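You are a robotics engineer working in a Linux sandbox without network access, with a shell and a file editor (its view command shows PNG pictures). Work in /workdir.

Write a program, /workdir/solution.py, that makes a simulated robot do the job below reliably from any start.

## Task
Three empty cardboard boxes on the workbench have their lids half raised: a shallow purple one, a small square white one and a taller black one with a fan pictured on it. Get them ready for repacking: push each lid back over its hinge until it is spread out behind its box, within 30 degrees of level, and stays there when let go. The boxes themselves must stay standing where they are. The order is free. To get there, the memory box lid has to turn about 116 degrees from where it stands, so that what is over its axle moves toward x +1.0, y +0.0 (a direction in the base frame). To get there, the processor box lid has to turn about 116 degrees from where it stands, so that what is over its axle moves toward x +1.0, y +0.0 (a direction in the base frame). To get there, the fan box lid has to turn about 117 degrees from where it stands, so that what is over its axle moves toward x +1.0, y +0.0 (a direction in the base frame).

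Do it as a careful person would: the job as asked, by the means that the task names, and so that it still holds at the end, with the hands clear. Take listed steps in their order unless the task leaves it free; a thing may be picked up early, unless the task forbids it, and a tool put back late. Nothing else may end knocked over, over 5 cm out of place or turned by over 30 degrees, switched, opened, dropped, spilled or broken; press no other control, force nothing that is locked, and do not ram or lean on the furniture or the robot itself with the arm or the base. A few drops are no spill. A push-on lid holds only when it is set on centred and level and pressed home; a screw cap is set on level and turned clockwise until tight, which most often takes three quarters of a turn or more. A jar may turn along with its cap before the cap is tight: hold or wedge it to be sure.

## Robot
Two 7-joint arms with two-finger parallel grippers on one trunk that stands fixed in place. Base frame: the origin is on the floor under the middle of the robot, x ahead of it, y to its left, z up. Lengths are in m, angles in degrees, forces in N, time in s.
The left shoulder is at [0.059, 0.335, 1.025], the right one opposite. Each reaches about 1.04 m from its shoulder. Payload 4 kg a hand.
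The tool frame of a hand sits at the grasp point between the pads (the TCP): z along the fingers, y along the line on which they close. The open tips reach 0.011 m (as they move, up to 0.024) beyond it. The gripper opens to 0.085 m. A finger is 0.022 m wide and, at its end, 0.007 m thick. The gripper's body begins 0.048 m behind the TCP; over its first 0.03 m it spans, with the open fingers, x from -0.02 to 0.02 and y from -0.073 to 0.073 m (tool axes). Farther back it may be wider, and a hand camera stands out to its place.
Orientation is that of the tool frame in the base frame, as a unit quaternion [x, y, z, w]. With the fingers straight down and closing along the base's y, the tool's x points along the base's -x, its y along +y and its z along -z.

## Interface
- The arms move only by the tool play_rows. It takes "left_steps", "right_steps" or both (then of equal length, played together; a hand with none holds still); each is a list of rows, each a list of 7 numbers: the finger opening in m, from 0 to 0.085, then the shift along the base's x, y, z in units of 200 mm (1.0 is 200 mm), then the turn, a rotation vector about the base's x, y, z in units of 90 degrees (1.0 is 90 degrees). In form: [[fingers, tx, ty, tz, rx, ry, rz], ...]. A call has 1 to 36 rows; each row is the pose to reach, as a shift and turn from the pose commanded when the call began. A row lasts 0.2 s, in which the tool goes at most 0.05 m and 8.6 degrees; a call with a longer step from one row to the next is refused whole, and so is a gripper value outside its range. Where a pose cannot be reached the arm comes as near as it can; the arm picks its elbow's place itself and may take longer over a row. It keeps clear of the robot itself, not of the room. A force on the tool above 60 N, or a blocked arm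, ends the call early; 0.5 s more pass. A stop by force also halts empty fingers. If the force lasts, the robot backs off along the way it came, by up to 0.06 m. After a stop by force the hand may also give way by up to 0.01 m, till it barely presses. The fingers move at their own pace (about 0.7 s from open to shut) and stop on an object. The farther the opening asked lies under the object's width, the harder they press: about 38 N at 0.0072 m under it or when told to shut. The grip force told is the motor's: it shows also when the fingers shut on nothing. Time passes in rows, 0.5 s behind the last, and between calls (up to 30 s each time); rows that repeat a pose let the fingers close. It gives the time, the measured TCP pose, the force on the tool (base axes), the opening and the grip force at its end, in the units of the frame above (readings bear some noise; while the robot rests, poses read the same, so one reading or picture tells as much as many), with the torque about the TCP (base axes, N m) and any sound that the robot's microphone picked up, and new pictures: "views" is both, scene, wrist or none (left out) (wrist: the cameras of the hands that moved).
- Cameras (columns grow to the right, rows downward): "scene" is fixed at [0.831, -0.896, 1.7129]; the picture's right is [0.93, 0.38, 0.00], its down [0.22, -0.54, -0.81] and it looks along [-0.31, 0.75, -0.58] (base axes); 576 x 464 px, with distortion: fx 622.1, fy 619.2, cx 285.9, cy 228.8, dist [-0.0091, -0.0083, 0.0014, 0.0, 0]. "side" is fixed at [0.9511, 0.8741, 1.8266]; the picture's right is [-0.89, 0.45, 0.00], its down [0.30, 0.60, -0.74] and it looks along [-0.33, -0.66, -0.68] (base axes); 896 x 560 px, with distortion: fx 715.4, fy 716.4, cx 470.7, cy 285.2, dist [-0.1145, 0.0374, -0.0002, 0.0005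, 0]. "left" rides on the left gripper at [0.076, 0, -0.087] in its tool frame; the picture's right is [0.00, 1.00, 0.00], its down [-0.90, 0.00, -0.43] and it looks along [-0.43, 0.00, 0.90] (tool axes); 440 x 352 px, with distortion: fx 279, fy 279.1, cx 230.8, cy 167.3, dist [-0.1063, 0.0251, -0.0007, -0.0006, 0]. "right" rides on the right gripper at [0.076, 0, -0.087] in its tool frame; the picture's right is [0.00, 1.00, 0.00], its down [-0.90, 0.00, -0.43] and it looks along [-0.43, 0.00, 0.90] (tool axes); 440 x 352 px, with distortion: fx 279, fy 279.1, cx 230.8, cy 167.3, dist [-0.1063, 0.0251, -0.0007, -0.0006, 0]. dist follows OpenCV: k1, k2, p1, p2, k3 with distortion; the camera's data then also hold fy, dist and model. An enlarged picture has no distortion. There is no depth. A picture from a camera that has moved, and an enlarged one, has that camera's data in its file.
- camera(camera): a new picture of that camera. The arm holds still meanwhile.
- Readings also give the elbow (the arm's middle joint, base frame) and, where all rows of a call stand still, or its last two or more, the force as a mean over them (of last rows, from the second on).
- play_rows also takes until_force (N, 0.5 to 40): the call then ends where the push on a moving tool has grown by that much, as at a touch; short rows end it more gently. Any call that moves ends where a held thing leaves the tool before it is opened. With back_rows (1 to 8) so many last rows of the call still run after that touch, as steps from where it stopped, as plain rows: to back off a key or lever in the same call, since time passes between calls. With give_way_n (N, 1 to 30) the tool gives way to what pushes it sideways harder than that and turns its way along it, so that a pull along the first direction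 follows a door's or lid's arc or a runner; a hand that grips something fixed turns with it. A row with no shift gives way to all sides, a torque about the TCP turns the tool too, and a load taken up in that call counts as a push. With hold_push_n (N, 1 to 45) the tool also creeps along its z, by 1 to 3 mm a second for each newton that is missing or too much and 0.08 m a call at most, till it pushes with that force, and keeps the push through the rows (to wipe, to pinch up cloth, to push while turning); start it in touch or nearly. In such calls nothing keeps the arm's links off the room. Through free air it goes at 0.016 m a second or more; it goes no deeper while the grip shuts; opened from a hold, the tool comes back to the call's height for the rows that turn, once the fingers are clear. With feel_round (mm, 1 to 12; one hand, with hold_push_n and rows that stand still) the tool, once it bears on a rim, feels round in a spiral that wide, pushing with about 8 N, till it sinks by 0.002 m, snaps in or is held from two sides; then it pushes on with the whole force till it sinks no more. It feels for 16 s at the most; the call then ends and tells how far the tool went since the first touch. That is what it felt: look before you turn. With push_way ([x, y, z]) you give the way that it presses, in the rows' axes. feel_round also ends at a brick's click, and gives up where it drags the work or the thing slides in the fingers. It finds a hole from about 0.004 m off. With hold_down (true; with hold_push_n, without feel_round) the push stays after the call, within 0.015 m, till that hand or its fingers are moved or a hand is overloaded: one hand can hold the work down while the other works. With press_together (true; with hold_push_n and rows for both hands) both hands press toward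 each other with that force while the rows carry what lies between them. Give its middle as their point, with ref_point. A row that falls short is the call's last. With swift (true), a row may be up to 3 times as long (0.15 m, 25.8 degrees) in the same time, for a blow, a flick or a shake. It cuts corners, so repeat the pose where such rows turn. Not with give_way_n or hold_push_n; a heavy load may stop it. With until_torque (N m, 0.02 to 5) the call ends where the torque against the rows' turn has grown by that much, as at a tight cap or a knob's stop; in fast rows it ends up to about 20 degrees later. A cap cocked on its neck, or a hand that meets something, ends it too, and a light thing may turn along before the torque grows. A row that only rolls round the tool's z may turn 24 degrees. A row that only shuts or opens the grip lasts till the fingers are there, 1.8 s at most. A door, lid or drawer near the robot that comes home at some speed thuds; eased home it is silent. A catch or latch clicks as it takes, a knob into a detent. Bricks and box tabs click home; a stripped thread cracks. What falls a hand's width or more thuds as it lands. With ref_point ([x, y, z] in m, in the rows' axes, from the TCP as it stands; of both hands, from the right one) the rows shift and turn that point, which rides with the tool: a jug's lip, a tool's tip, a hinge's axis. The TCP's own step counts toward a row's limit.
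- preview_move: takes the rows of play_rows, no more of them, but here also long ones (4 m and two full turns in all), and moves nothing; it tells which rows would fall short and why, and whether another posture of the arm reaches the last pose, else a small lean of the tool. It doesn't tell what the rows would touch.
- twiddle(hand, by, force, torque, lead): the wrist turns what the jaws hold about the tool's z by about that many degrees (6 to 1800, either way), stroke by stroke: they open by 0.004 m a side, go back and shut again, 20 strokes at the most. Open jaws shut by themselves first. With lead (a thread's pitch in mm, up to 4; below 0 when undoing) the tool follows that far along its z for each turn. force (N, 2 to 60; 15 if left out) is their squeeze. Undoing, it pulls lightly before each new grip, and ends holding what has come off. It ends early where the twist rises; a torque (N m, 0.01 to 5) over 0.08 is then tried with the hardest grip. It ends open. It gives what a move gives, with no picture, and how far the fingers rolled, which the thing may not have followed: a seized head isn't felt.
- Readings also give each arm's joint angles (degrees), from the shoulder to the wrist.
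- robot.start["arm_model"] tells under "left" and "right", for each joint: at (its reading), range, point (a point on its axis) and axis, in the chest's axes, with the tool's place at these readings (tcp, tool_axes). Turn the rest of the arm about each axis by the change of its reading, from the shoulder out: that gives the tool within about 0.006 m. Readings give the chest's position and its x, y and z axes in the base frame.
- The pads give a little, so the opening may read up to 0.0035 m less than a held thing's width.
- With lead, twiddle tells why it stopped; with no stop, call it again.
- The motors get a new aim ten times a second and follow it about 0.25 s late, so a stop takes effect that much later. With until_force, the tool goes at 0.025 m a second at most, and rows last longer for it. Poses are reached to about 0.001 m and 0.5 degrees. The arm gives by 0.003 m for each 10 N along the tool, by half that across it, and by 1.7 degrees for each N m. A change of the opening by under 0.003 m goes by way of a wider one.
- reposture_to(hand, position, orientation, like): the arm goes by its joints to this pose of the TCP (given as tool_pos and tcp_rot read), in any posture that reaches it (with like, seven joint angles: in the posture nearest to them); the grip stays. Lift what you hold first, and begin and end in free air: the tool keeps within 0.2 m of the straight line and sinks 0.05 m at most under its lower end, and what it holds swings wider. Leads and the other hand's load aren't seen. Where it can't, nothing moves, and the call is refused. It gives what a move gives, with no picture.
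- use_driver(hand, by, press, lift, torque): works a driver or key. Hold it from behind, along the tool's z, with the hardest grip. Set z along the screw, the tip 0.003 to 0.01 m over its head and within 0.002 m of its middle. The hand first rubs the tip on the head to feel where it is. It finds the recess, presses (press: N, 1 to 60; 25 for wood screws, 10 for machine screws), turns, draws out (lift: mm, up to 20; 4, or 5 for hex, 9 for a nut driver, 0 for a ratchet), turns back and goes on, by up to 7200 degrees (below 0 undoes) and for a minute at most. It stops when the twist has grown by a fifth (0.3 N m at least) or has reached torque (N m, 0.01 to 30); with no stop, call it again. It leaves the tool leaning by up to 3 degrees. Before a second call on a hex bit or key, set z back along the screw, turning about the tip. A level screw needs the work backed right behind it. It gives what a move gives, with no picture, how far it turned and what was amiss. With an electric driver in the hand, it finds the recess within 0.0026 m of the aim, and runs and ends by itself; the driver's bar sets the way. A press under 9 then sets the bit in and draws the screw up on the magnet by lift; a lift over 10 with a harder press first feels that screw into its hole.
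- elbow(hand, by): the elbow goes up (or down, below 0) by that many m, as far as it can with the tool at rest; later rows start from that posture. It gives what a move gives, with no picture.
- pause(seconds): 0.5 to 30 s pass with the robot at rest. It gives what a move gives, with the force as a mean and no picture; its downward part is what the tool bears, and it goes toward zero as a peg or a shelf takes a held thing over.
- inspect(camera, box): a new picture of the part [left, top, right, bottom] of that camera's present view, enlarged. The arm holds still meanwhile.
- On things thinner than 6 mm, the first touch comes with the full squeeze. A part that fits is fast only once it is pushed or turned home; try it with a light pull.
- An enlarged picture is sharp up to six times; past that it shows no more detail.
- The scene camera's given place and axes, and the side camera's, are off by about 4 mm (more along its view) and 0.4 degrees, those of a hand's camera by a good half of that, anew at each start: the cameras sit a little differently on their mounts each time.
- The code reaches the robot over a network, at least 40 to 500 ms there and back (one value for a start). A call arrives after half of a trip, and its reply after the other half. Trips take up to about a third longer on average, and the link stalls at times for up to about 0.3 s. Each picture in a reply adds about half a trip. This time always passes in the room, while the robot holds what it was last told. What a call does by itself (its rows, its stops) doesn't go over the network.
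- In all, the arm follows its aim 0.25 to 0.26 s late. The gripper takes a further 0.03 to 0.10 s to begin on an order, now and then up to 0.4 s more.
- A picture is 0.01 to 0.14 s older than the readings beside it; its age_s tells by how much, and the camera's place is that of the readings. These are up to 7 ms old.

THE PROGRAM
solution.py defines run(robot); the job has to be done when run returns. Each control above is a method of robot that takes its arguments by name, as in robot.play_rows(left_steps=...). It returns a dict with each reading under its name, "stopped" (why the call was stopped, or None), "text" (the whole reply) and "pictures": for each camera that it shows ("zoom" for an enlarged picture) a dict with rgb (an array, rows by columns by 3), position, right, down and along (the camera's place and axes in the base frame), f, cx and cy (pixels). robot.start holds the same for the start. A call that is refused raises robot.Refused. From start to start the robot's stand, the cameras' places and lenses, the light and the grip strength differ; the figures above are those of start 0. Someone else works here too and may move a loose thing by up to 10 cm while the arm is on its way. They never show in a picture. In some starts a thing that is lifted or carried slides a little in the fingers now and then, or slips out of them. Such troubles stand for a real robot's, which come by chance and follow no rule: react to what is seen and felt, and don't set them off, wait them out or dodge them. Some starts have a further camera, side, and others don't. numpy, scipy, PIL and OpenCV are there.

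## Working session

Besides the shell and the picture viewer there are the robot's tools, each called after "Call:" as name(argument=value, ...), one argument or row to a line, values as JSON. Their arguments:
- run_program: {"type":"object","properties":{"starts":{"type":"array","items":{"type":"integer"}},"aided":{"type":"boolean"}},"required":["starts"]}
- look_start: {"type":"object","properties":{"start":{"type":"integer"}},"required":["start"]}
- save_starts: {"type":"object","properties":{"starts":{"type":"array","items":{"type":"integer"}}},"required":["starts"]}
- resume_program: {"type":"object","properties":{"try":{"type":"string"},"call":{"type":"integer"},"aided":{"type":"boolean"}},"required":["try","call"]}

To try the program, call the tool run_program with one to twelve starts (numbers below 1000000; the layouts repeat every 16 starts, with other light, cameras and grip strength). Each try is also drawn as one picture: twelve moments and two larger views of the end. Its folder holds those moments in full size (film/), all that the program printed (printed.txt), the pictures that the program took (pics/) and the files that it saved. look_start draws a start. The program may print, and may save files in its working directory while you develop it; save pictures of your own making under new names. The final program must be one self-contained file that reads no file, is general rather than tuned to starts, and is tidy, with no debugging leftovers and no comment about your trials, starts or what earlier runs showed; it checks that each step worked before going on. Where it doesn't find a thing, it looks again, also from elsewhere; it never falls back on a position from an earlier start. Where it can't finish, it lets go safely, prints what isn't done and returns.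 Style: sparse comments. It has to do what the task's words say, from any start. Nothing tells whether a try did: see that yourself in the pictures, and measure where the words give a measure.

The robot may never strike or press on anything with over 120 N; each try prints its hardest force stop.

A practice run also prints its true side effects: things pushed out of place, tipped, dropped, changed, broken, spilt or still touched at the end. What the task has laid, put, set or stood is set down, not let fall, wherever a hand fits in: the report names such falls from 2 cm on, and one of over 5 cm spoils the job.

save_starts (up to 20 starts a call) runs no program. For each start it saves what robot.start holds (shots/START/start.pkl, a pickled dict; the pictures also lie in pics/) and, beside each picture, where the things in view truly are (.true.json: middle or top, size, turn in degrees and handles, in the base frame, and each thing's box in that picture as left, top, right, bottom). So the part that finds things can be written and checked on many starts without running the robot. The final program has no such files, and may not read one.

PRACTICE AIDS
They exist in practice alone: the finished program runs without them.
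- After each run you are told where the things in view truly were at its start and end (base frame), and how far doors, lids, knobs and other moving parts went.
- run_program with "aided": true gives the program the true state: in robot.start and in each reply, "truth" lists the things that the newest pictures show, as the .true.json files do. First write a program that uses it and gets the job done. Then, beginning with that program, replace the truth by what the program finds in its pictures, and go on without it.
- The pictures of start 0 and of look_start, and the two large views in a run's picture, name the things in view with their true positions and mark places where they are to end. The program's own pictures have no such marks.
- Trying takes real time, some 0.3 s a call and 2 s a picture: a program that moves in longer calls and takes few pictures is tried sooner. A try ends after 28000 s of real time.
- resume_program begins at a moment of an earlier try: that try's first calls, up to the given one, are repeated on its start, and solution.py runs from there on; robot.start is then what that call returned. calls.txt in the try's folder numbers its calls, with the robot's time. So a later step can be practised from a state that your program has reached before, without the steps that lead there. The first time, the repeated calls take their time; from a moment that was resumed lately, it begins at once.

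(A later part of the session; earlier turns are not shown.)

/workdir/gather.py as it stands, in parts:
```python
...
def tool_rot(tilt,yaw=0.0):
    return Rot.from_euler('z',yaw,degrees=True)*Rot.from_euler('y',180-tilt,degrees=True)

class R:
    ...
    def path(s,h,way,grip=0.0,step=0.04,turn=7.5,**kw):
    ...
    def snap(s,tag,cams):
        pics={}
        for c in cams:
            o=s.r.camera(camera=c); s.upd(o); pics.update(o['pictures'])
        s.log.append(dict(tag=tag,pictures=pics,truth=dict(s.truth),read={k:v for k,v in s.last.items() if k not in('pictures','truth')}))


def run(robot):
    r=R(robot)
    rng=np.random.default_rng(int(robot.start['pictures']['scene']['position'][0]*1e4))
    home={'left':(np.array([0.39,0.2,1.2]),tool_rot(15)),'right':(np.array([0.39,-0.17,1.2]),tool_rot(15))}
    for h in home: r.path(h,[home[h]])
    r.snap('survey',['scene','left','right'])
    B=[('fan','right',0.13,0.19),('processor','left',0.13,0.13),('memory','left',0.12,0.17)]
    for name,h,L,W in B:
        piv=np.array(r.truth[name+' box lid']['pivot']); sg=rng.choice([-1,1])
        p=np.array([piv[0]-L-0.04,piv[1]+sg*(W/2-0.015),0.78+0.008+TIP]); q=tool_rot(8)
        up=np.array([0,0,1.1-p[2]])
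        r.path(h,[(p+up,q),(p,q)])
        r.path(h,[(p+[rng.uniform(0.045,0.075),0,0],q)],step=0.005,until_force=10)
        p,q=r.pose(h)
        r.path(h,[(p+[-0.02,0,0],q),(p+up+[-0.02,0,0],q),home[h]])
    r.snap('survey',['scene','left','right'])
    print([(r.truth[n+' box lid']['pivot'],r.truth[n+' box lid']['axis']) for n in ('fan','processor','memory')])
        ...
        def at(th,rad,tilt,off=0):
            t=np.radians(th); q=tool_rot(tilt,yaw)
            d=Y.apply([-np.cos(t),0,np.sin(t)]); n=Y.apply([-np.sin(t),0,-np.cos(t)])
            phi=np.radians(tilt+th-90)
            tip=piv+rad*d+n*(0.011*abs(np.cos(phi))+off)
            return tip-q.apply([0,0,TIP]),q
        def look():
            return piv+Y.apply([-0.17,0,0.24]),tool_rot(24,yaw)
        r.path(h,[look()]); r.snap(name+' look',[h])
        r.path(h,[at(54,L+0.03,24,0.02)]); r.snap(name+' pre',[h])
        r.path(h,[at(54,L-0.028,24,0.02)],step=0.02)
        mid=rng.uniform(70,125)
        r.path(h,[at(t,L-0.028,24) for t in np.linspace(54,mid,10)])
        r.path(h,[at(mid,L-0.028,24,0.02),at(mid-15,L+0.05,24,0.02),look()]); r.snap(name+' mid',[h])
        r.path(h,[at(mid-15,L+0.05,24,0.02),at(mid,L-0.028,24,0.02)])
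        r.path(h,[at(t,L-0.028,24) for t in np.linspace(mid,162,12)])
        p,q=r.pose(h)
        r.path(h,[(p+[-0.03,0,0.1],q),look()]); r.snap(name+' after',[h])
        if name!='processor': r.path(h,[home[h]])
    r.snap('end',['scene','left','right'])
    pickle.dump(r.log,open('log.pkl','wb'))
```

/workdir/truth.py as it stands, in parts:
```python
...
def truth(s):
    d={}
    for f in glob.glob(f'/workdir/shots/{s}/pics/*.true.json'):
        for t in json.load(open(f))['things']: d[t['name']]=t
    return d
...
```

```bash
cd /workdir; python - <<'E'
s=open('gather.py').read()
a=s.index("    for name,h,L,W in B:\n        piv=np.array(r.truth[name+' box lid']['pivot']); sg")
b=s.index("    for name,h,L,W in B:\n        piv=np.array(r.truth[name+' box lid']['pivot']); ax")
s=s[:a]+s[b:]
s=s.replace("        r.path(h,[look()]); r.snap(name+' look',[h])","""        def odd():
            return piv+[-0.17+rng.uniform(-0.02,0.06),rng.uniform(-0.08,0.08),0.24],tool_rot(22,rng.uniform(-25,25))
        r.path(h,[odd()]); r.snap(name+' odd',[h])
        r.path(h,[look()]); r.snap(name+' look',[h])""")
s=s.replace("r.snap(name+' after',[h])","r.snap(name+' after',[h])\n        r.path(h,[odd()]); r.snap(name+' oddafter',[h])")
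s=s.replace("['scene','left','right']","['left','right']")
open('solution.py','w').write(s); open('gather2.py','w').write(s)
E
```

```text
(no output)
```

Call:
run_program(
  starts=[15,10,13,11,5,7,9,12],
  aided=true,
)

```text
start 15: the program ran to its end; ended at 82 s after 56 calls; force stops 0; side effects: none; picture: runs/006_start15/film.png
truly, at the start (base frame, m): memory box lid middle [0.586, 0.03, 0.857], turned to 54.2 degrees (shut 0.0, open 170.0); processor box lid middle [0.548, 0.3, 0.9], turned to 53.9 degrees (shut 0.0, open 170.0); fan box lid middle [0.587, -0.25, 0.96], turned to 53.0 degrees (shut 0.0, open 170.0); processor box middle [0.52, 0.3, 0.813], turned -90.0 degrees; memory box middle [0.56, 0.03, 0.793], turned -90.0 degrees
truly, at the end (base frame, m): memory box lid middle [0.679, 0.03, 0.816], turned to 170.0 degrees (shut 0.0, open 170.0); processor box lid middle [0.649, 0.3, 0.857], turned to 170.0 degrees (shut 0.0, open 170.0); fan box lid middle [0.689, -0.25, 0.917], turned to 170.0 degrees (shut 0.0, open 170.0); fan box middle [0.56, -0.25, 0.843], turned -90.0 degrees; processor box middle [0.52, 0.3, 0.813], turned -90.0 degrees
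truly, parts that move: memory box lid turns from 0 (shut) to 170 (open) degrees: 54.2 at the start, 54.2 to 170 on the way, 170 at the end; processor box lid turns from 0 (shut) to 170 (open) degrees: 53.9 at the start, 53.9 to 170 on the way, 170 at the end; fan box lid turns from 0 (shut) to 170 (open) degrees: 53 at the start, 53 to 170 on the way, 170 at the end; spare plug latch turns from 0 (shut) to 14 (open) degrees: -0 at the start, -0 to -0 on the way, -0 at the end; power supply switch turns from -12 (shut) to 12 (open) degrees: -12 at the start, -12 to -12 on the way, -12 at the end

start 10: the program ran to its end; ended at 76 s after 56 calls; force stops 0; side effects: none; picture: runs/006_start10/film.png
truly, at the start (base frame, m): memory box lid middle [0.636, 0.03, 0.857], turned to 54.2 degrees (shut 0.0, open 170.0); processor box lid middle [0.598, 0.3, 0.9], turned to 53.9 degrees (shut 0.0, open 170.0); fan box lid middle [0.637, -0.25, 0.96], turned to 53.0 degrees (shut 0.0, open 170.0)
truly, at the end (base frame, m): memory box lid middle [0.637, 0.03, 0.856], turned to 52.8 degrees (shut 0.0, open 170.0); processor box lid middle [0.699, 0.3, 0.857], turned to 170.0 degrees (shut 0.0, open 170.0); fan box lid middle [0.739, -0.25, 0.917], turned to 170.0 degrees (shut 0.0, open 170.0); fan box middle [0.61, -0.25, 0.843], turned -90.0 degrees; processor box middle [0.57, 0.3, 0.813], turned -90.0 degrees
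truly, parts that move: memory box lid turns from 0 (shut) to 170 (open) degrees: 54.2 at the start, 52.8 to 54.2 on the way, 52.8 at the end; processor box lid turns from 0 (shut) to 170 (open) degrees: 53.9 at the start, 53.9 to 170 on the way, 170 at the end; fan box lid turns from 0 (shut) to 170 (open) degrees: 53 at the start, 53 to 170 on the way, 170 at the end; spare plug latch turns from 0 (shut) to 14 (open) degrees: -0 at the start, -0 to -0 on the way, -0 at the end; six-pin plug latch turns from 0 (shut) to 14 (open) degrees: -0 at the start, -0 to -0 on the way, -0 at the end
short 0.08227739261931408
short 0.06953113825524032
short 0.07035309727906336
short 0.1498711446543331
short 0.07007676470626277
short 0.18505528613008546
short 0.07494944963106806
short 0.07279469929948822

start 13: the program ran to its end; ended at 74 s after 56 calls; force stops 0; side effects: none; picture: runs/006_start13/film.png
truly, at the start (base frame, m): memory box lid middle [0.586, 0.03, 0.857], turned to 54.2 degrees (shut 0.0, open 170.0); processor box lid middle [0.548, 0.3, 0.9], turned to 53.9 degrees (shut 0.0, open 170.0); fan box lid middle [0.587, -0.25, 0.96], turned to 53.0 degrees (shut 0.0, open 170.0); processor box middle [0.52, 0.3, 0.813], turned -90.0 degrees; fan box middle [0.56, -0.25, 0.843], turned -90.0 degrees; memory box middle [0.56, 0.03, 0.793], turned -90.0 degrees
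truly, at the end (base frame, m): memory box lid middle [0.679, 0.03, 0.816], turned to 170.0 degrees (shut 0.0, open 170.0); processor box lid middle [0.649, 0.3, 0.857], turned to 170.0 degrees (shut 0.0, open 170.0); fan box lid middle [0.689, -0.25, 0.917], turned to 170.0 degrees (shut 0.0, open 170.0); fan box middle [0.56, -0.25, 0.843], turned -90.0 degrees; processor box middle [0.52, 0.3, 0.813], turned -90.0 degrees
truly, parts that move: memory box lid turns from 0 (shut) to 170 (open) degrees: 54.2 at the start, 54.2 to 170 on the way, 170 at the end; processor box lid turns from 0 (shut) to 170 (open) degrees: 53.9 at the start, 53.9 to 170 on the way, 170 at the end; fan box lid turns from 0 (shut) to 170 (open) degrees: 53 at the start, 53 to 170 on the way, 170 at the end; spare plug latch turns from 0 (shut) to 14 (open) degrees: -0 at the start, -0 to -0 on the way, -0 at the end; six-pin plug latch turns from 0 (shut) to 14 (open) degrees: -0 at the start, -0 to -0 on the way, -0 at the end; power button slides from 0 (shut) to 2 (open) mm: -0 at the start, -0 to -0 on the way, -0 at the end; power supply switch turns from -12 (shut) to 12 (open) degrees: -12 at the start, -12 to -12 on the way, -12 at the end

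start 11: the program ran to its end; ended at 73 s after 56 calls; force stops 0; side effects: none; picture: runs/006_start11/film.png
truly, at the start (base frame, m): memory box lid middle [0.586, 0.03, 0.857], turned to 54.2 degrees (shut 0.0, open 170.0); processor box lid middle [0.548, 0.3, 0.9], turned to 53.9 degrees (shut 0.0, open 170.0); fan box lid middle [0.587, -0.25, 0.96], turned to 53.0 degrees (shut 0.0, open 170.0); fan box middle [0.56, -0.25, 0.843], turned -90.0 degrees
truly, at the end (base frame, m): memory box lid middle [0.679, 0.03, 0.816], turned to 170.0 degrees (shut 0.0, open 170.0); processor box lid middle [0.649, 0.3, 0.857], turned to 170.0 degrees (shut 0.0, open 170.0); fan box lid middle [0.689, -0.25, 0.917], turned to 170.0 degrees (shut 0.0, open 170.0); fan box middle [0.56, -0.25, 0.843], turned -90.0 degrees; processor box middle [0.52, 0.3, 0.813], turned -90.0 degrees
truly, parts that move: memory box lid turns from 0 (shut) to 170 (open) degrees: 54.2 at the start, 54.2 to 170 on the way, 170 at the end; processor box lid turns from 0 (shut) to 170 (open) degrees: 53.9 at the start, 53.9 to 170 on the way, 170 at the end; fan box lid turns from 0 (shut) to 170 (open) degrees: 53 at the start, 53 to 170 on the way, 170 at the end; spare plug latch turns from 0 (shut) to 14 (open) degrees: -0 at the start, -0 to -0 on the way, -0 at the end; six-pin plug latch turns from 0 (shut) to 14 (open) degrees: -0 at the start, -0 to -0 on the way, -0 at the end

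start 5: the program ran to its end; ended at 73 s after 56 calls; force stops 0; side effects: none; picture: runs/006_start5/film.png
truly, at the start (base frame, m): memory box lid middle [0.586, 0.03, 0.857], turned to 54.2 degrees (shut 0.0, open 170.0); processor box lid middle [0.548, 0.3, 0.9], turned to 53.9 degrees (shut 0.0, open 170.0); fan box lid middle [0.587, -0.25, 0.96], turned to 53.0 degrees (shut 0.0, open 170.0); fan box middle [0.56, -0.25, 0.843], turned -90.0 degrees; memory box middle [0.56, 0.03, 0.793], turned -90.0 degrees; spare plug latch middle [0.71, -0.196, 0.792], turned to -0.0 degrees (shut 0.0, open 14.0)
truly, at the end (base frame, m): memory box lid middle [0.679, 0.03, 0.816], turned to 170.0 degrees (shut 0.0, open 170.0); processor box lid middle [0.649, 0.3, 0.857], turned to 170.0 degrees (shut 0.0, open 170.0); fan box lid middle [0.689, -0.25, 0.917], turned to 170.0 degrees (shut 0.0, open 170.0); fan box middle [0.56, -0.25, 0.843], turned -90.0 degrees; processor box middle [0.52, 0.3, 0.813], turned -90.0 degrees
truly, parts that move: memory box lid turns from 0 (shut) to 170 (open) degrees: 54.2 at the start, 54.2 to 170 on the way, 170 at the end; processor box lid turns from 0 (shut) to 170 (open) degrees: 53.9 at the start, 53.9 to 170 on the way, 170 at the end; fan box lid turns from 0 (shut) to 170 (open) degrees: 53 at the start, 53 to 170 on the way, 170 at the end; spare plug latch turns from 0 (shut) to 14 (open) degrees: -0 at the start, -0 to -0 on the way, -0 at the end; six-pin plug latch turns from 0 (shut) to 14 (open) degrees: -0 at the start, -0 to -0 on the way, -0 at the end; power supply switch turns from -12 (shut) to 12 (open) degrees: -12 at the start, -12 to -12 on the way, -12 at the end

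start 7: the program ran to its end; ended at 71 s after 56 calls; force stops 0; side effects: none; picture: runs/006_start7/film.png
truly, at the start (base frame, m): memory box lid middle [0.636, 0.03, 0.857], turned to 54.2 degrees (shut 0.0, open 170.0); processor box lid middle [0.598, 0.3, 0.9], turned to 53.9 degrees (shut 0.0, open 170.0); fan box lid middle [0.637, -0.25, 0.96], turned to 53.0 degrees (shut 0.0, open 170.0); processor box middle [0.57, 0.3, 0.813], turned -90.0 degrees; memory box middle [0.61, 0.03, 0.793], turned -90.0 degrees; fan box middle [0.61, -0.25, 0.843], turned -90.0 degrees
truly, at the end (base frame, m): memory box lid middle [0.729, 0.03, 0.816], turned to 170.0 degrees (shut 0.0, open 170.0); processor box lid middle [0.699, 0.3, 0.857], turned to 170.0 degrees (shut 0.0, open 170.0); fan box lid middle [0.739, -0.25, 0.917], turned to 170.0 degrees (shut 0.0, open 170.0); fan box middle [0.61, -0.25, 0.843], turned -90.0 degrees; processor box middle [0.57, 0.3, 0.813], turned -90.0 degrees
truly, parts that move: memory box lid turns from 0 (shut) to 170 (open) degrees: 54.2 at the start, 54.2 to 170 on the way, 170 at the end; processor box lid turns from 0 (shut) to 170 (open) degrees: 53.9 at the start, 53.9 to 170 on the way, 170 at the end; fan box lid turns from 0 (shut) to 170 (open) degrees: 53 at the start, 53 to 170 on the way, 170 at the end; six-pin plug latch turns from 0 (shut) to 14 (open) degrees: -0 at the start, -0 to -0 on the way, -0 at the end; spare plug latch turns from 0 (shut) to 14 (open) degrees: -0 at the start, -0 to -0 on the way, -0 at the end; power supply switch turns from -12 (shut) to 12 (open) degrees: -12 at the start, -12 to -12 on the way, -12 at the end

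start 9: the program ran to its end; ended at 73 s after 56 calls; force stops 0; side effects: none; picture: runs/006_start9/film.png
truly, at the start (base frame, m): memory box lid middle [0.586, 0.08, 0.857], turned to 54.2 degrees (shut 0.0, open 170.0); processor box lid middle [0.548, 0.35, 0.9], turned to 53.9 degrees (shut 0.0, open 170.0); fan box lid middle [0.587, -0.2, 0.96], turned to 53.0 degrees (shut 0.0, open 170.0); processor box middle [0.52, 0.35, 0.813], turned -90.0 degrees; fan box middle [0.56, -0.2, 0.843], turned -90.0 degrees; memory box middle [0.56, 0.08, 0.793], turned -90.0 degrees
truly, at the end (base frame, m): memory box lid middle [0.679, 0.08, 0.816], turned to 170.0 degrees (shut 0.0, open 170.0); processor box lid middle [0.649, 0.35, 0.857], turned to 170.0 degrees (shut 0.0, open 170.0); fan box lid middle [0.689, -0.2, 0.917], turned to 170.0 degrees (shut 0.0, open 170.0); fan box middle [0.56, -0.2, 0.843], turned -90.0 degrees; processor box middle [0.52, 0.35, 0.813], turned -90.0 degrees
truly, parts that move: memory box lid turns from 0 (shut) to 170 (open) degrees: 54.2 at the start, 54.2 to 170 on the way, 170 at the end; processor box lid turns from 0 (shut) to 170 (open) degrees: 53.9 at the start, 53.9 to 170 on the way, 170 at the end; fan box lid turns from 0 (shut) to 170 (open) degrees: 53 at the start, 53 to 170 on the way, 170 at the end; spare plug latch turns from 0 (shut) to 14 (open) degrees: -0 at the start, -0 to -0 on the way, -0 at the end; six-pin plug latch turns from 0 (shut) to 14 (open) degrees: -0 at the start, -0 to -0 on the way, -0 at the end; power supply switch turns from -12 (shut) to 12 (open) degrees: -12 at the start, -12 to -12 on the way, -12 at the end

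start 12: the program ran to its end; ended at 70 s after 56 calls; force stops 0; side effects: none; picture: runs/006_start12/film.png
truly, at the start (base frame, m): memory box lid middle [0.636, 0.03, 0.857], turned to 54.2 degrees (shut 0.0, open 170.0); processor box lid middle [0.598, 0.3, 0.9], turned to 53.9 degrees (shut 0.0, open 170.0); fan box lid middle [0.637, -0.25, 0.96], turned to 53.0 degrees (shut 0.0, open 170.0); fan box middle [0.61, -0.25, 0.843], turned -90.0 degrees; memory box middle [0.61, 0.03, 0.793], turned -90.0 degrees
truly, at the end (base frame, m): memory box lid middle [0.641, 0.03, 0.86], turned to 59.8 degrees (shut 0.0, open 170.0); processor box lid middle [0.699, 0.3, 0.857], turned to 170.0 degrees (shut 0.0, open 170.0); fan box lid middle [0.739, -0.25, 0.917], turned to 170.0 degrees (shut 0.0, open 170.0); fan box middle [0.61, -0.25, 0.843], turned -90.0 degrees
truly, parts that move: memory box lid turns from 0 (shut) to 170 (open) degrees: 54.2 at the start, 54.2 to 59.8 on the way, 59.8 at the end; processor box lid turns from 0 (shut) to 170 (open) degrees: 53.9 at the start, 53.9 to 170 on the way, 170 at the end; fan box lid turns from 0 (shut) to 170 (open) degrees: 53 at the start, 53 to 170 on the way, 170 at the end; six-pin plug latch turns from 0 (shut) to 14 (open) degrees: -0 at the start, -0 to -0 on the way, -0 at the end; spare plug latch turns from 0 (shut) to 14 (open) degrees: -0 at the start, -0 to -0 on the way, -0 at the end
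short 0.021534588552152466
short 0.04122138394310159
short 0.04871259070361454
short 0.05566271915620534
short 0.14770964761991698
short 0.029628989025372046
short 0.1664146670298897
```

```bash
cd /workdir; python -c "
import pickle
for s in (10,12,9):
  L=pickle.load(open(f'runs/006_start{s}/log.pkl','rb'))
  for e in L:
    if not e['tag'].startswith('fan'): print(s,e['tag'],e['read']['left_joint angles'],e['read']['left_elbow'],e['read']['left_tool_pos'])
print(e['read']['text'][-600:])
"; grep -n -i -E "short|reach" runs/006_start10/calls.txt | head
```

```text
10 survey [21.0, -3.9, -5.3, 83.9, 6.3, 86.4, 154.1] [0.0339, 0.3446, 1.4426] [0.3901, 0.2014, 1.1999]
10 processor odd [106.3, -19.1, 84.5, 102.1, 20.8, 58.9, 175.5] [0.1083, 0.4515, 1.4224] [0.4906, 0.2713, 1.0863]
10 processor look [87.0, -15.8, 65.4, 108.8, 27.0, 56.8, 149.5] [0.0613, 0.4415, 1.432] [0.4659, 0.3017, 1.0867]
10 processor pre [122.9, -21.1, 103.6, 117.5, 43.0, 40.2, 136.4] [0.1531, 0.4462, 1.4204] [0.5069, 0.3002, 0.9802]
10 processor mid [92.7, -19.4, 66.0, 108.6, 32.3, 59.9, 143.8] [0.0725, 0.4637, 1.4249] [0.4638, 0.2987, 1.0887]
10 processor after [94.3, -20.7, 67.1, 108.6, 33.7, 60.5, 143.1] [0.0778, 0.471, 1.4231] [0.4655, 0.3031, 1.0867]
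10 processor oddafter [89.0, -29.2, 65.6, 107.6, 36.7, 66.2, 151.3] [0.0705, 0.5298, 1.3972] [0.4545, 0.3698, 1.0884]
10 memory odd [168.0, -33.3, 112.2, 86.9, 46.8, 64.8, 134.5] [0.2831, 0.3619, 1.379] [0.5573, 0.0657, 1.0452]
10 memory look [175.2, -39.5, 97.6, 90.4, 63.2, 80.8, 97.4] [0.3228, 0.34, 1.3558] [0.5008, 0.0291, 1.0466]
10 memory pre [175.3, -48.3, 93.1, 92.6, 72.5, 84.2, 92.3] [0.3694, 0.3469, 1.3086] [0.5182, 0.0298, 1.0092]
10 memory mid [175.4, -63.3, 93.5, 91.0, 87.4, 84.4, 92.9] [0.4349, 0.3492, 1.2205] [0.5844, 0.0334, 0.9232]
10 memory after [175.3, -53.7, 89.4, 82.7, 77.4, 89.7, 100.4] [0.3942, 0.3468, 1.2791] [0.5723, 0.0342, 1.0277]
10 memory oddafter [175.4, -51.5, 92.5, 82.7, 74.9, 87.1, 101.1] [0.3814, 0.3443, 1.2921] [0.5715, 0.0335, 1.028]
10 end [131.9, -29.9, 58.8, 85.0, 41.2, 102.9, 116.8] [0.2035, 0.476, 1.3917] [0.3933, 0.2011, 1.2007]
12 survey [34.3, -4.0, 6.7, 84.0, 7.2, 86.7, 152.9] [0.0376, 0.3528, 1.4429] [0.3903, 0.2012, 1.2003]
12 processor odd [30.8, 0.7, 8.3, 102.7, 12.8, 58.1, 145.1] [0.0686, 0.3322, 1.4447] [0.4626, 0.2241, 1.0861]
12 processor look [35.3, -4.9, 27.4, 108.1, 6.5, 52.2, 169.8] [0.0377, 0.3544, 1.4441] [0.4649, 0.3008, 1.0875]
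12 processor pre [14.3, 8.7, 10.5, 115.8, 0.5, 31.8, 175.2] [0.1225, 0.3173, 1.4429] [0.5083, 0.3007, 0.9799]
12 processor mid [-16.3, -3.3, -20.4, 107.0, 0.8, 52.1, 175.1] [0.0349, 0.3271, 1.4432] [0.4637, 0.301, 1.0869]
12 processor after [-23.2, -3.1, -27.4, 106.7, 0.9, 51.9, 175.4] [0.0366, 0.3262, 1.4457] [0.4655, 0.2997, 1.0871]
12 processor oddafter [112.1, -30.5, 80.2, 99.4, 39.7, 67.4, 151.6] [0.1493, 0.5195, 1.387] [0.5133, 0.3124, 1.0881]
12 memory odd [175.5, -49.8, 91.3, 80.2, 68.3, 82.7, 124.4] [0.3761, 0.3445, 1.3015] [0.5509, -0.0059, 1.0488]
12 memory look [174.8, -41.1, 94.5, 91.0, 65.5, 83.3, 95.7] [0.3319, 0.3435, 1.3451] [0.4987, 0.0307, 1.0484]
12 memory pre [175.4, -54.0, 93.0, 94.8, 78.2, 84.1, 90.1] [0.3924, 0.3452, 1.2783] [0.531, 0.0308, 0.9701]
12 memory mid [175.3, -63.0, 93.6, 92.8, 87.2, 84.0, 90.9] [0.4315, 0.347, 1.2204] [0.5747, 0.0327, 0.9196]
12 memory after [175.1, -45.9, 88.7, 90.3, 69.8, 88.9, 93.7] [0.3586, 0.3446, 1.3222] [0.4992, 0.0285, 1.0478]
12 memory oddafter [175.2, -49.1, 90.3, 82.9, 71.1, 96.0, 86.6] [0.3727, 0.3474, 1.3043] [0.5364, 0.0659, 1.0466]
12 end [133.3, -30.6, 57.6, 85.3, 42.1, 104.4, 115.2] [0.2103, 0.4761, 1.3891] [0.388, 0.2001, 1.2017]
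9 survey [2.5, -3.5, -22.2, 83.5, 4.8, 86.1, 155.3] [0.0317, 0.3341, 1.4438] [0.3901, 0.1994, 1.1985]
9 processor odd [-2.9, -2.4, -14.9, 105.2, 7.0, 56.4, 160.4] [0.0416, 0.3346, 1.4471] [0.454, 0.276, 1.0878]
9 processor look [29.8, -12.6, 27.6, 113.5, 8.1, 53.8, 175.1] [-0.0154, 0.3807, 1.4361] [0.4179, 0.3516, 1.0875]
9 processor pre [93.7, -6.3, 94.7, 124.9, 10.6, 31.0, 174.4] [0.075, 0.3721, 1.4427] [0.457, 0.3479, 0.9804]
9 processor mid [72.0, -25.6, 50.1, 114.8, 32.2, 61.5, 148.5] [0.0124, 0.5003, 1.4046] [0.4141, 0.3528, 1.0866]
9 processor after [74.8, -26.8, 50.6, 114.9, 34.1, 62.6, 146.5] [0.0197, 0.5119, 1.4029] [0.414, 0.3507, 1.0864]
9 processor oddafter [75.1, -35.1, 57.3, 110.9, 36.4, 69.5, 158.8] [0.007, 0.5619, 1.3714] [0.4074, 0.4241, 1.0872]
9 memory odd [89.9, 9.2, 59.6, 105.3, -6.4, 48.5, 175.0] [0.069, 0.2579, 1.435] [0.432, 0.0677, 1.0447]
9 memory look [92.9, 13.5, 61.9, 102.3, 1.6, 50.9, 145.6] [0.062, 0.2252, 1.4332] [0.4506, 0.0815, 1.0493]
9 memory pre [72.2, 26.8, 46.5, 108.4, -11.5, 32.0, 155.8] [0.1262, 0.1488, 1.3982] [0.4986, 0.0783, 0.9328]
9 memory mid [71.9, 9.9, 33.7, 101.2, 12.5, 52.1, 134.2] [0.0893, 0.258, 1.4376] [0.4513, 0.0783, 1.0516]
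9 memory after [67.4, 9.7, 28.6, 101.9, 13.3, 51.7, 133.6] [0.0932, 0.2614, 1.4382] [0.4495, 0.0797, 1.0459]
9 memory oddafter [58.7, 5.8, 26.2, 105.0, 4.5, 48.3, 162.1] [0.0865, 0.295, 1.4468] [0.4488, 0.0986, 1.048]
9 end [56.1, -5.0, 26.0, 84.4, 9.5, 87.4, 150.7] [0.0445, 0.3628, 1.4462] [0.3896, 0.2024, 1.2001]
ft_grasp_force: 17.5
left_joint angles: [56.1, -5.0, 26.0, 84.4, 9.5, 87.4, 150.7]
left_elbow: [0.0445, 0.3628, 1.4462]
right_tool_pos: [0.3905, -0.1693, 1.2044]
right_tcp_rot: [0.0, 0.991, 0.002, 0.131]
right_contact_force: [-0.2, -0.2, 0.2]
right_wrist_torque: [0.0, 0.0, -0.01]
right_gripper_width: 0.0
right_grasp_force: 24.0
right_joint angles: [25.5, -1.4, -6.4, 80.8, 7.5, 87.8, 148.6]
right_elbow: [0.0548, -0.3394, 1.4427]
left joints allow a turn about the tool's z of: [20.0, -320.0]
chest position: [0.0002, -0.0001, 1.0248]
chest axes: [[1.0, 0.0, 0.0], [0.0, 1.0, 0.0], [0.0, 0.0, 1.0]]
```

```bash
cd /workdir; cat > data.py <<'E'
import pickle,glob,numpy as np
def load(pats=('004','005','006')):
    out=[]
    for pat in pats:
        for f in sorted(glob.glob(f'/workdir/runs/{pat}_*/log.pkl')):
            for e in pickle.load(open(f,'rb')):
                e['run']=f.split('/')[-2]; e['pictures']={c:p for c,p in e['pictures'].items() if c in('left','right')}
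                T={}
                for n,D,H in (('fan',.13,.127),('processor',.13,.067),('memory',.12,.027)):
                    l=e['truth'][n+' box lid']; yaw=np.arctan2(-l['axis'][0],l['axis'][1]); p=l['pivot']
                    T[n]=np.array([p[0]-D/2*np.cos(yaw),p[1]-D/2*np.sin(yaw),p[2]-H,np.degrees(yaw),l['now']])
                e['T']=T; out.append(e)
    return out
E
cat > col.py <<'E'
from data import *
import cv2
E=load()
DIM={'fan':(.13,.19,.127),'processor':(.13,.13,.067),'memory':(.12,.17,.027)}
def proj(p,P):
    d=P-p['position']; z=d@p['along']; x=d@p['right']/z; y=d@p['down']/z; r=x*x+y*y; k=1+p['dist'][0]*r+p['dist'][1]*r*r
    return np.stack([p['f']*x*k+p['cx'],p['fy']*y*k+p['cy']],-1)
res={}
dark=np.zeros((352,440))
n=0
for e in E:
    for c,p in e['pictures'].items():
        g=np.log(cv2.GaussianBlur(p['rgb'].astype(np.float32),(0,0),1)+8)
        F=np.dstack([g.mean(2),g[...,0]-g[...,1],g[...,2]-g[...,1]])
        top=F[:190].reshape(-1,3); ref=np.median(top[top[:,0]>=np.percentile(top[:,0],60)],0); F=F-ref
        dark=np.maximum(dark,F[...,0]+0) if n else F[...,0]; n+=1
        nm=e['tag'].split()[0]
        if nm not in DIM or e['run'].startswith('005'): continue
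        D,W,H=DIM[nm]; t=e['T'][nm]; s=np.random.rand(60,2)*.7+.15
        th=np.radians(t[4])
        sets={nm+' wall':np.c_[np.full(60,-D/2),(s[:,0]-.5)*W,s[:,1]*H],nm+' hole':np.c_[(s[:,1]-.5)*D,(s[:,0]-.5)*W,np.full(60,H)]}
        if t[4]>160: sets['lid open']=np.c_[D/2-np.cos(th)*s[:,1]*D,(s[:,0]-.5)*W,H+np.sin(th)*s[:,1]*D]
        sets['bench']=np.c_[-D/2-.02-s[:,1]*.02,(s[:,0]-.5)*W*2,np.zeros(60)]
        for k,P in sets.items():
            uv=proj(p,P+t[:3]).round().astype(int); ok=(uv[:,0]>=0)&(uv[:,0]<440)&(uv[:,1]>=0)&(uv[:,1]<190)
            if ok.sum()>10: res.setdefault(k,[]).append(np.median(F[uv[ok,1],uv[ok,0]],0))
np.set_printoptions(precision=2,suppress=True,linewidth=200)
for k,v in res.items(): print(k,len(v),*np.percentile(v,[0,5,50,95,100],axis=0).T)
cv2.imwrite('z.png',cv2.resize(np.clip(255+dark*150,0,255).astype(np.uint8),None,fx=2,fy=2))
E
python col.py
```

```text
fan wall 64 [-0.85 -0.82 -0.73 -0.61 -0.44] [-0.12 -0.11 -0.07 -0.05 -0.01] [0.01 0.04 0.08 0.12 0.16]
fan hole 66 [-0.92 -0.9  -0.53 -0.33 -0.28] [0.05 0.06 0.07 0.09 0.1 ] [-0.11 -0.1  -0.08 -0.07 -0.06]
lid open 62 [-0.09 -0.07 -0.01  0.04  0.09] [-0.    0.02  0.04  0.05  0.06] [-0.13 -0.08 -0.06 -0.04 -0.01]
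processor wall 66 [-0.54 -0.47 -0.31 -0.08 -0.05] [-0.08 -0.08 -0.06  0.02  0.04] [-0.14  0.02  0.06  0.08  0.09]
processor hole 66 [-1.35 -1.27 -0.9  -0.3  -0.23] [0.06 0.06 0.1  0.15 0.22] [-0.27 -0.19 -0.14 -0.08 -0.07]
memory wall 64 [-1.11 -0.98 -0.81 -0.61 -0.49] [0.08 0.11 0.24 0.34 0.37] [0.06 0.12 0.23 0.32 0.35]
memory hole 66 [-0.7  -0.66 -0.45 -0.02 -0.  ] [0.   0.04 0.07 0.09 0.11] [-0.1  -0.09 -0.07 -0.04 -0.01]
bench 103 [-0.2  -0.11  0.    0.06  0.2 ] [-0.04 -0.02 -0.    0.01  0.02] [-0.03 -0.01  0.02  0.04  0.07]
```

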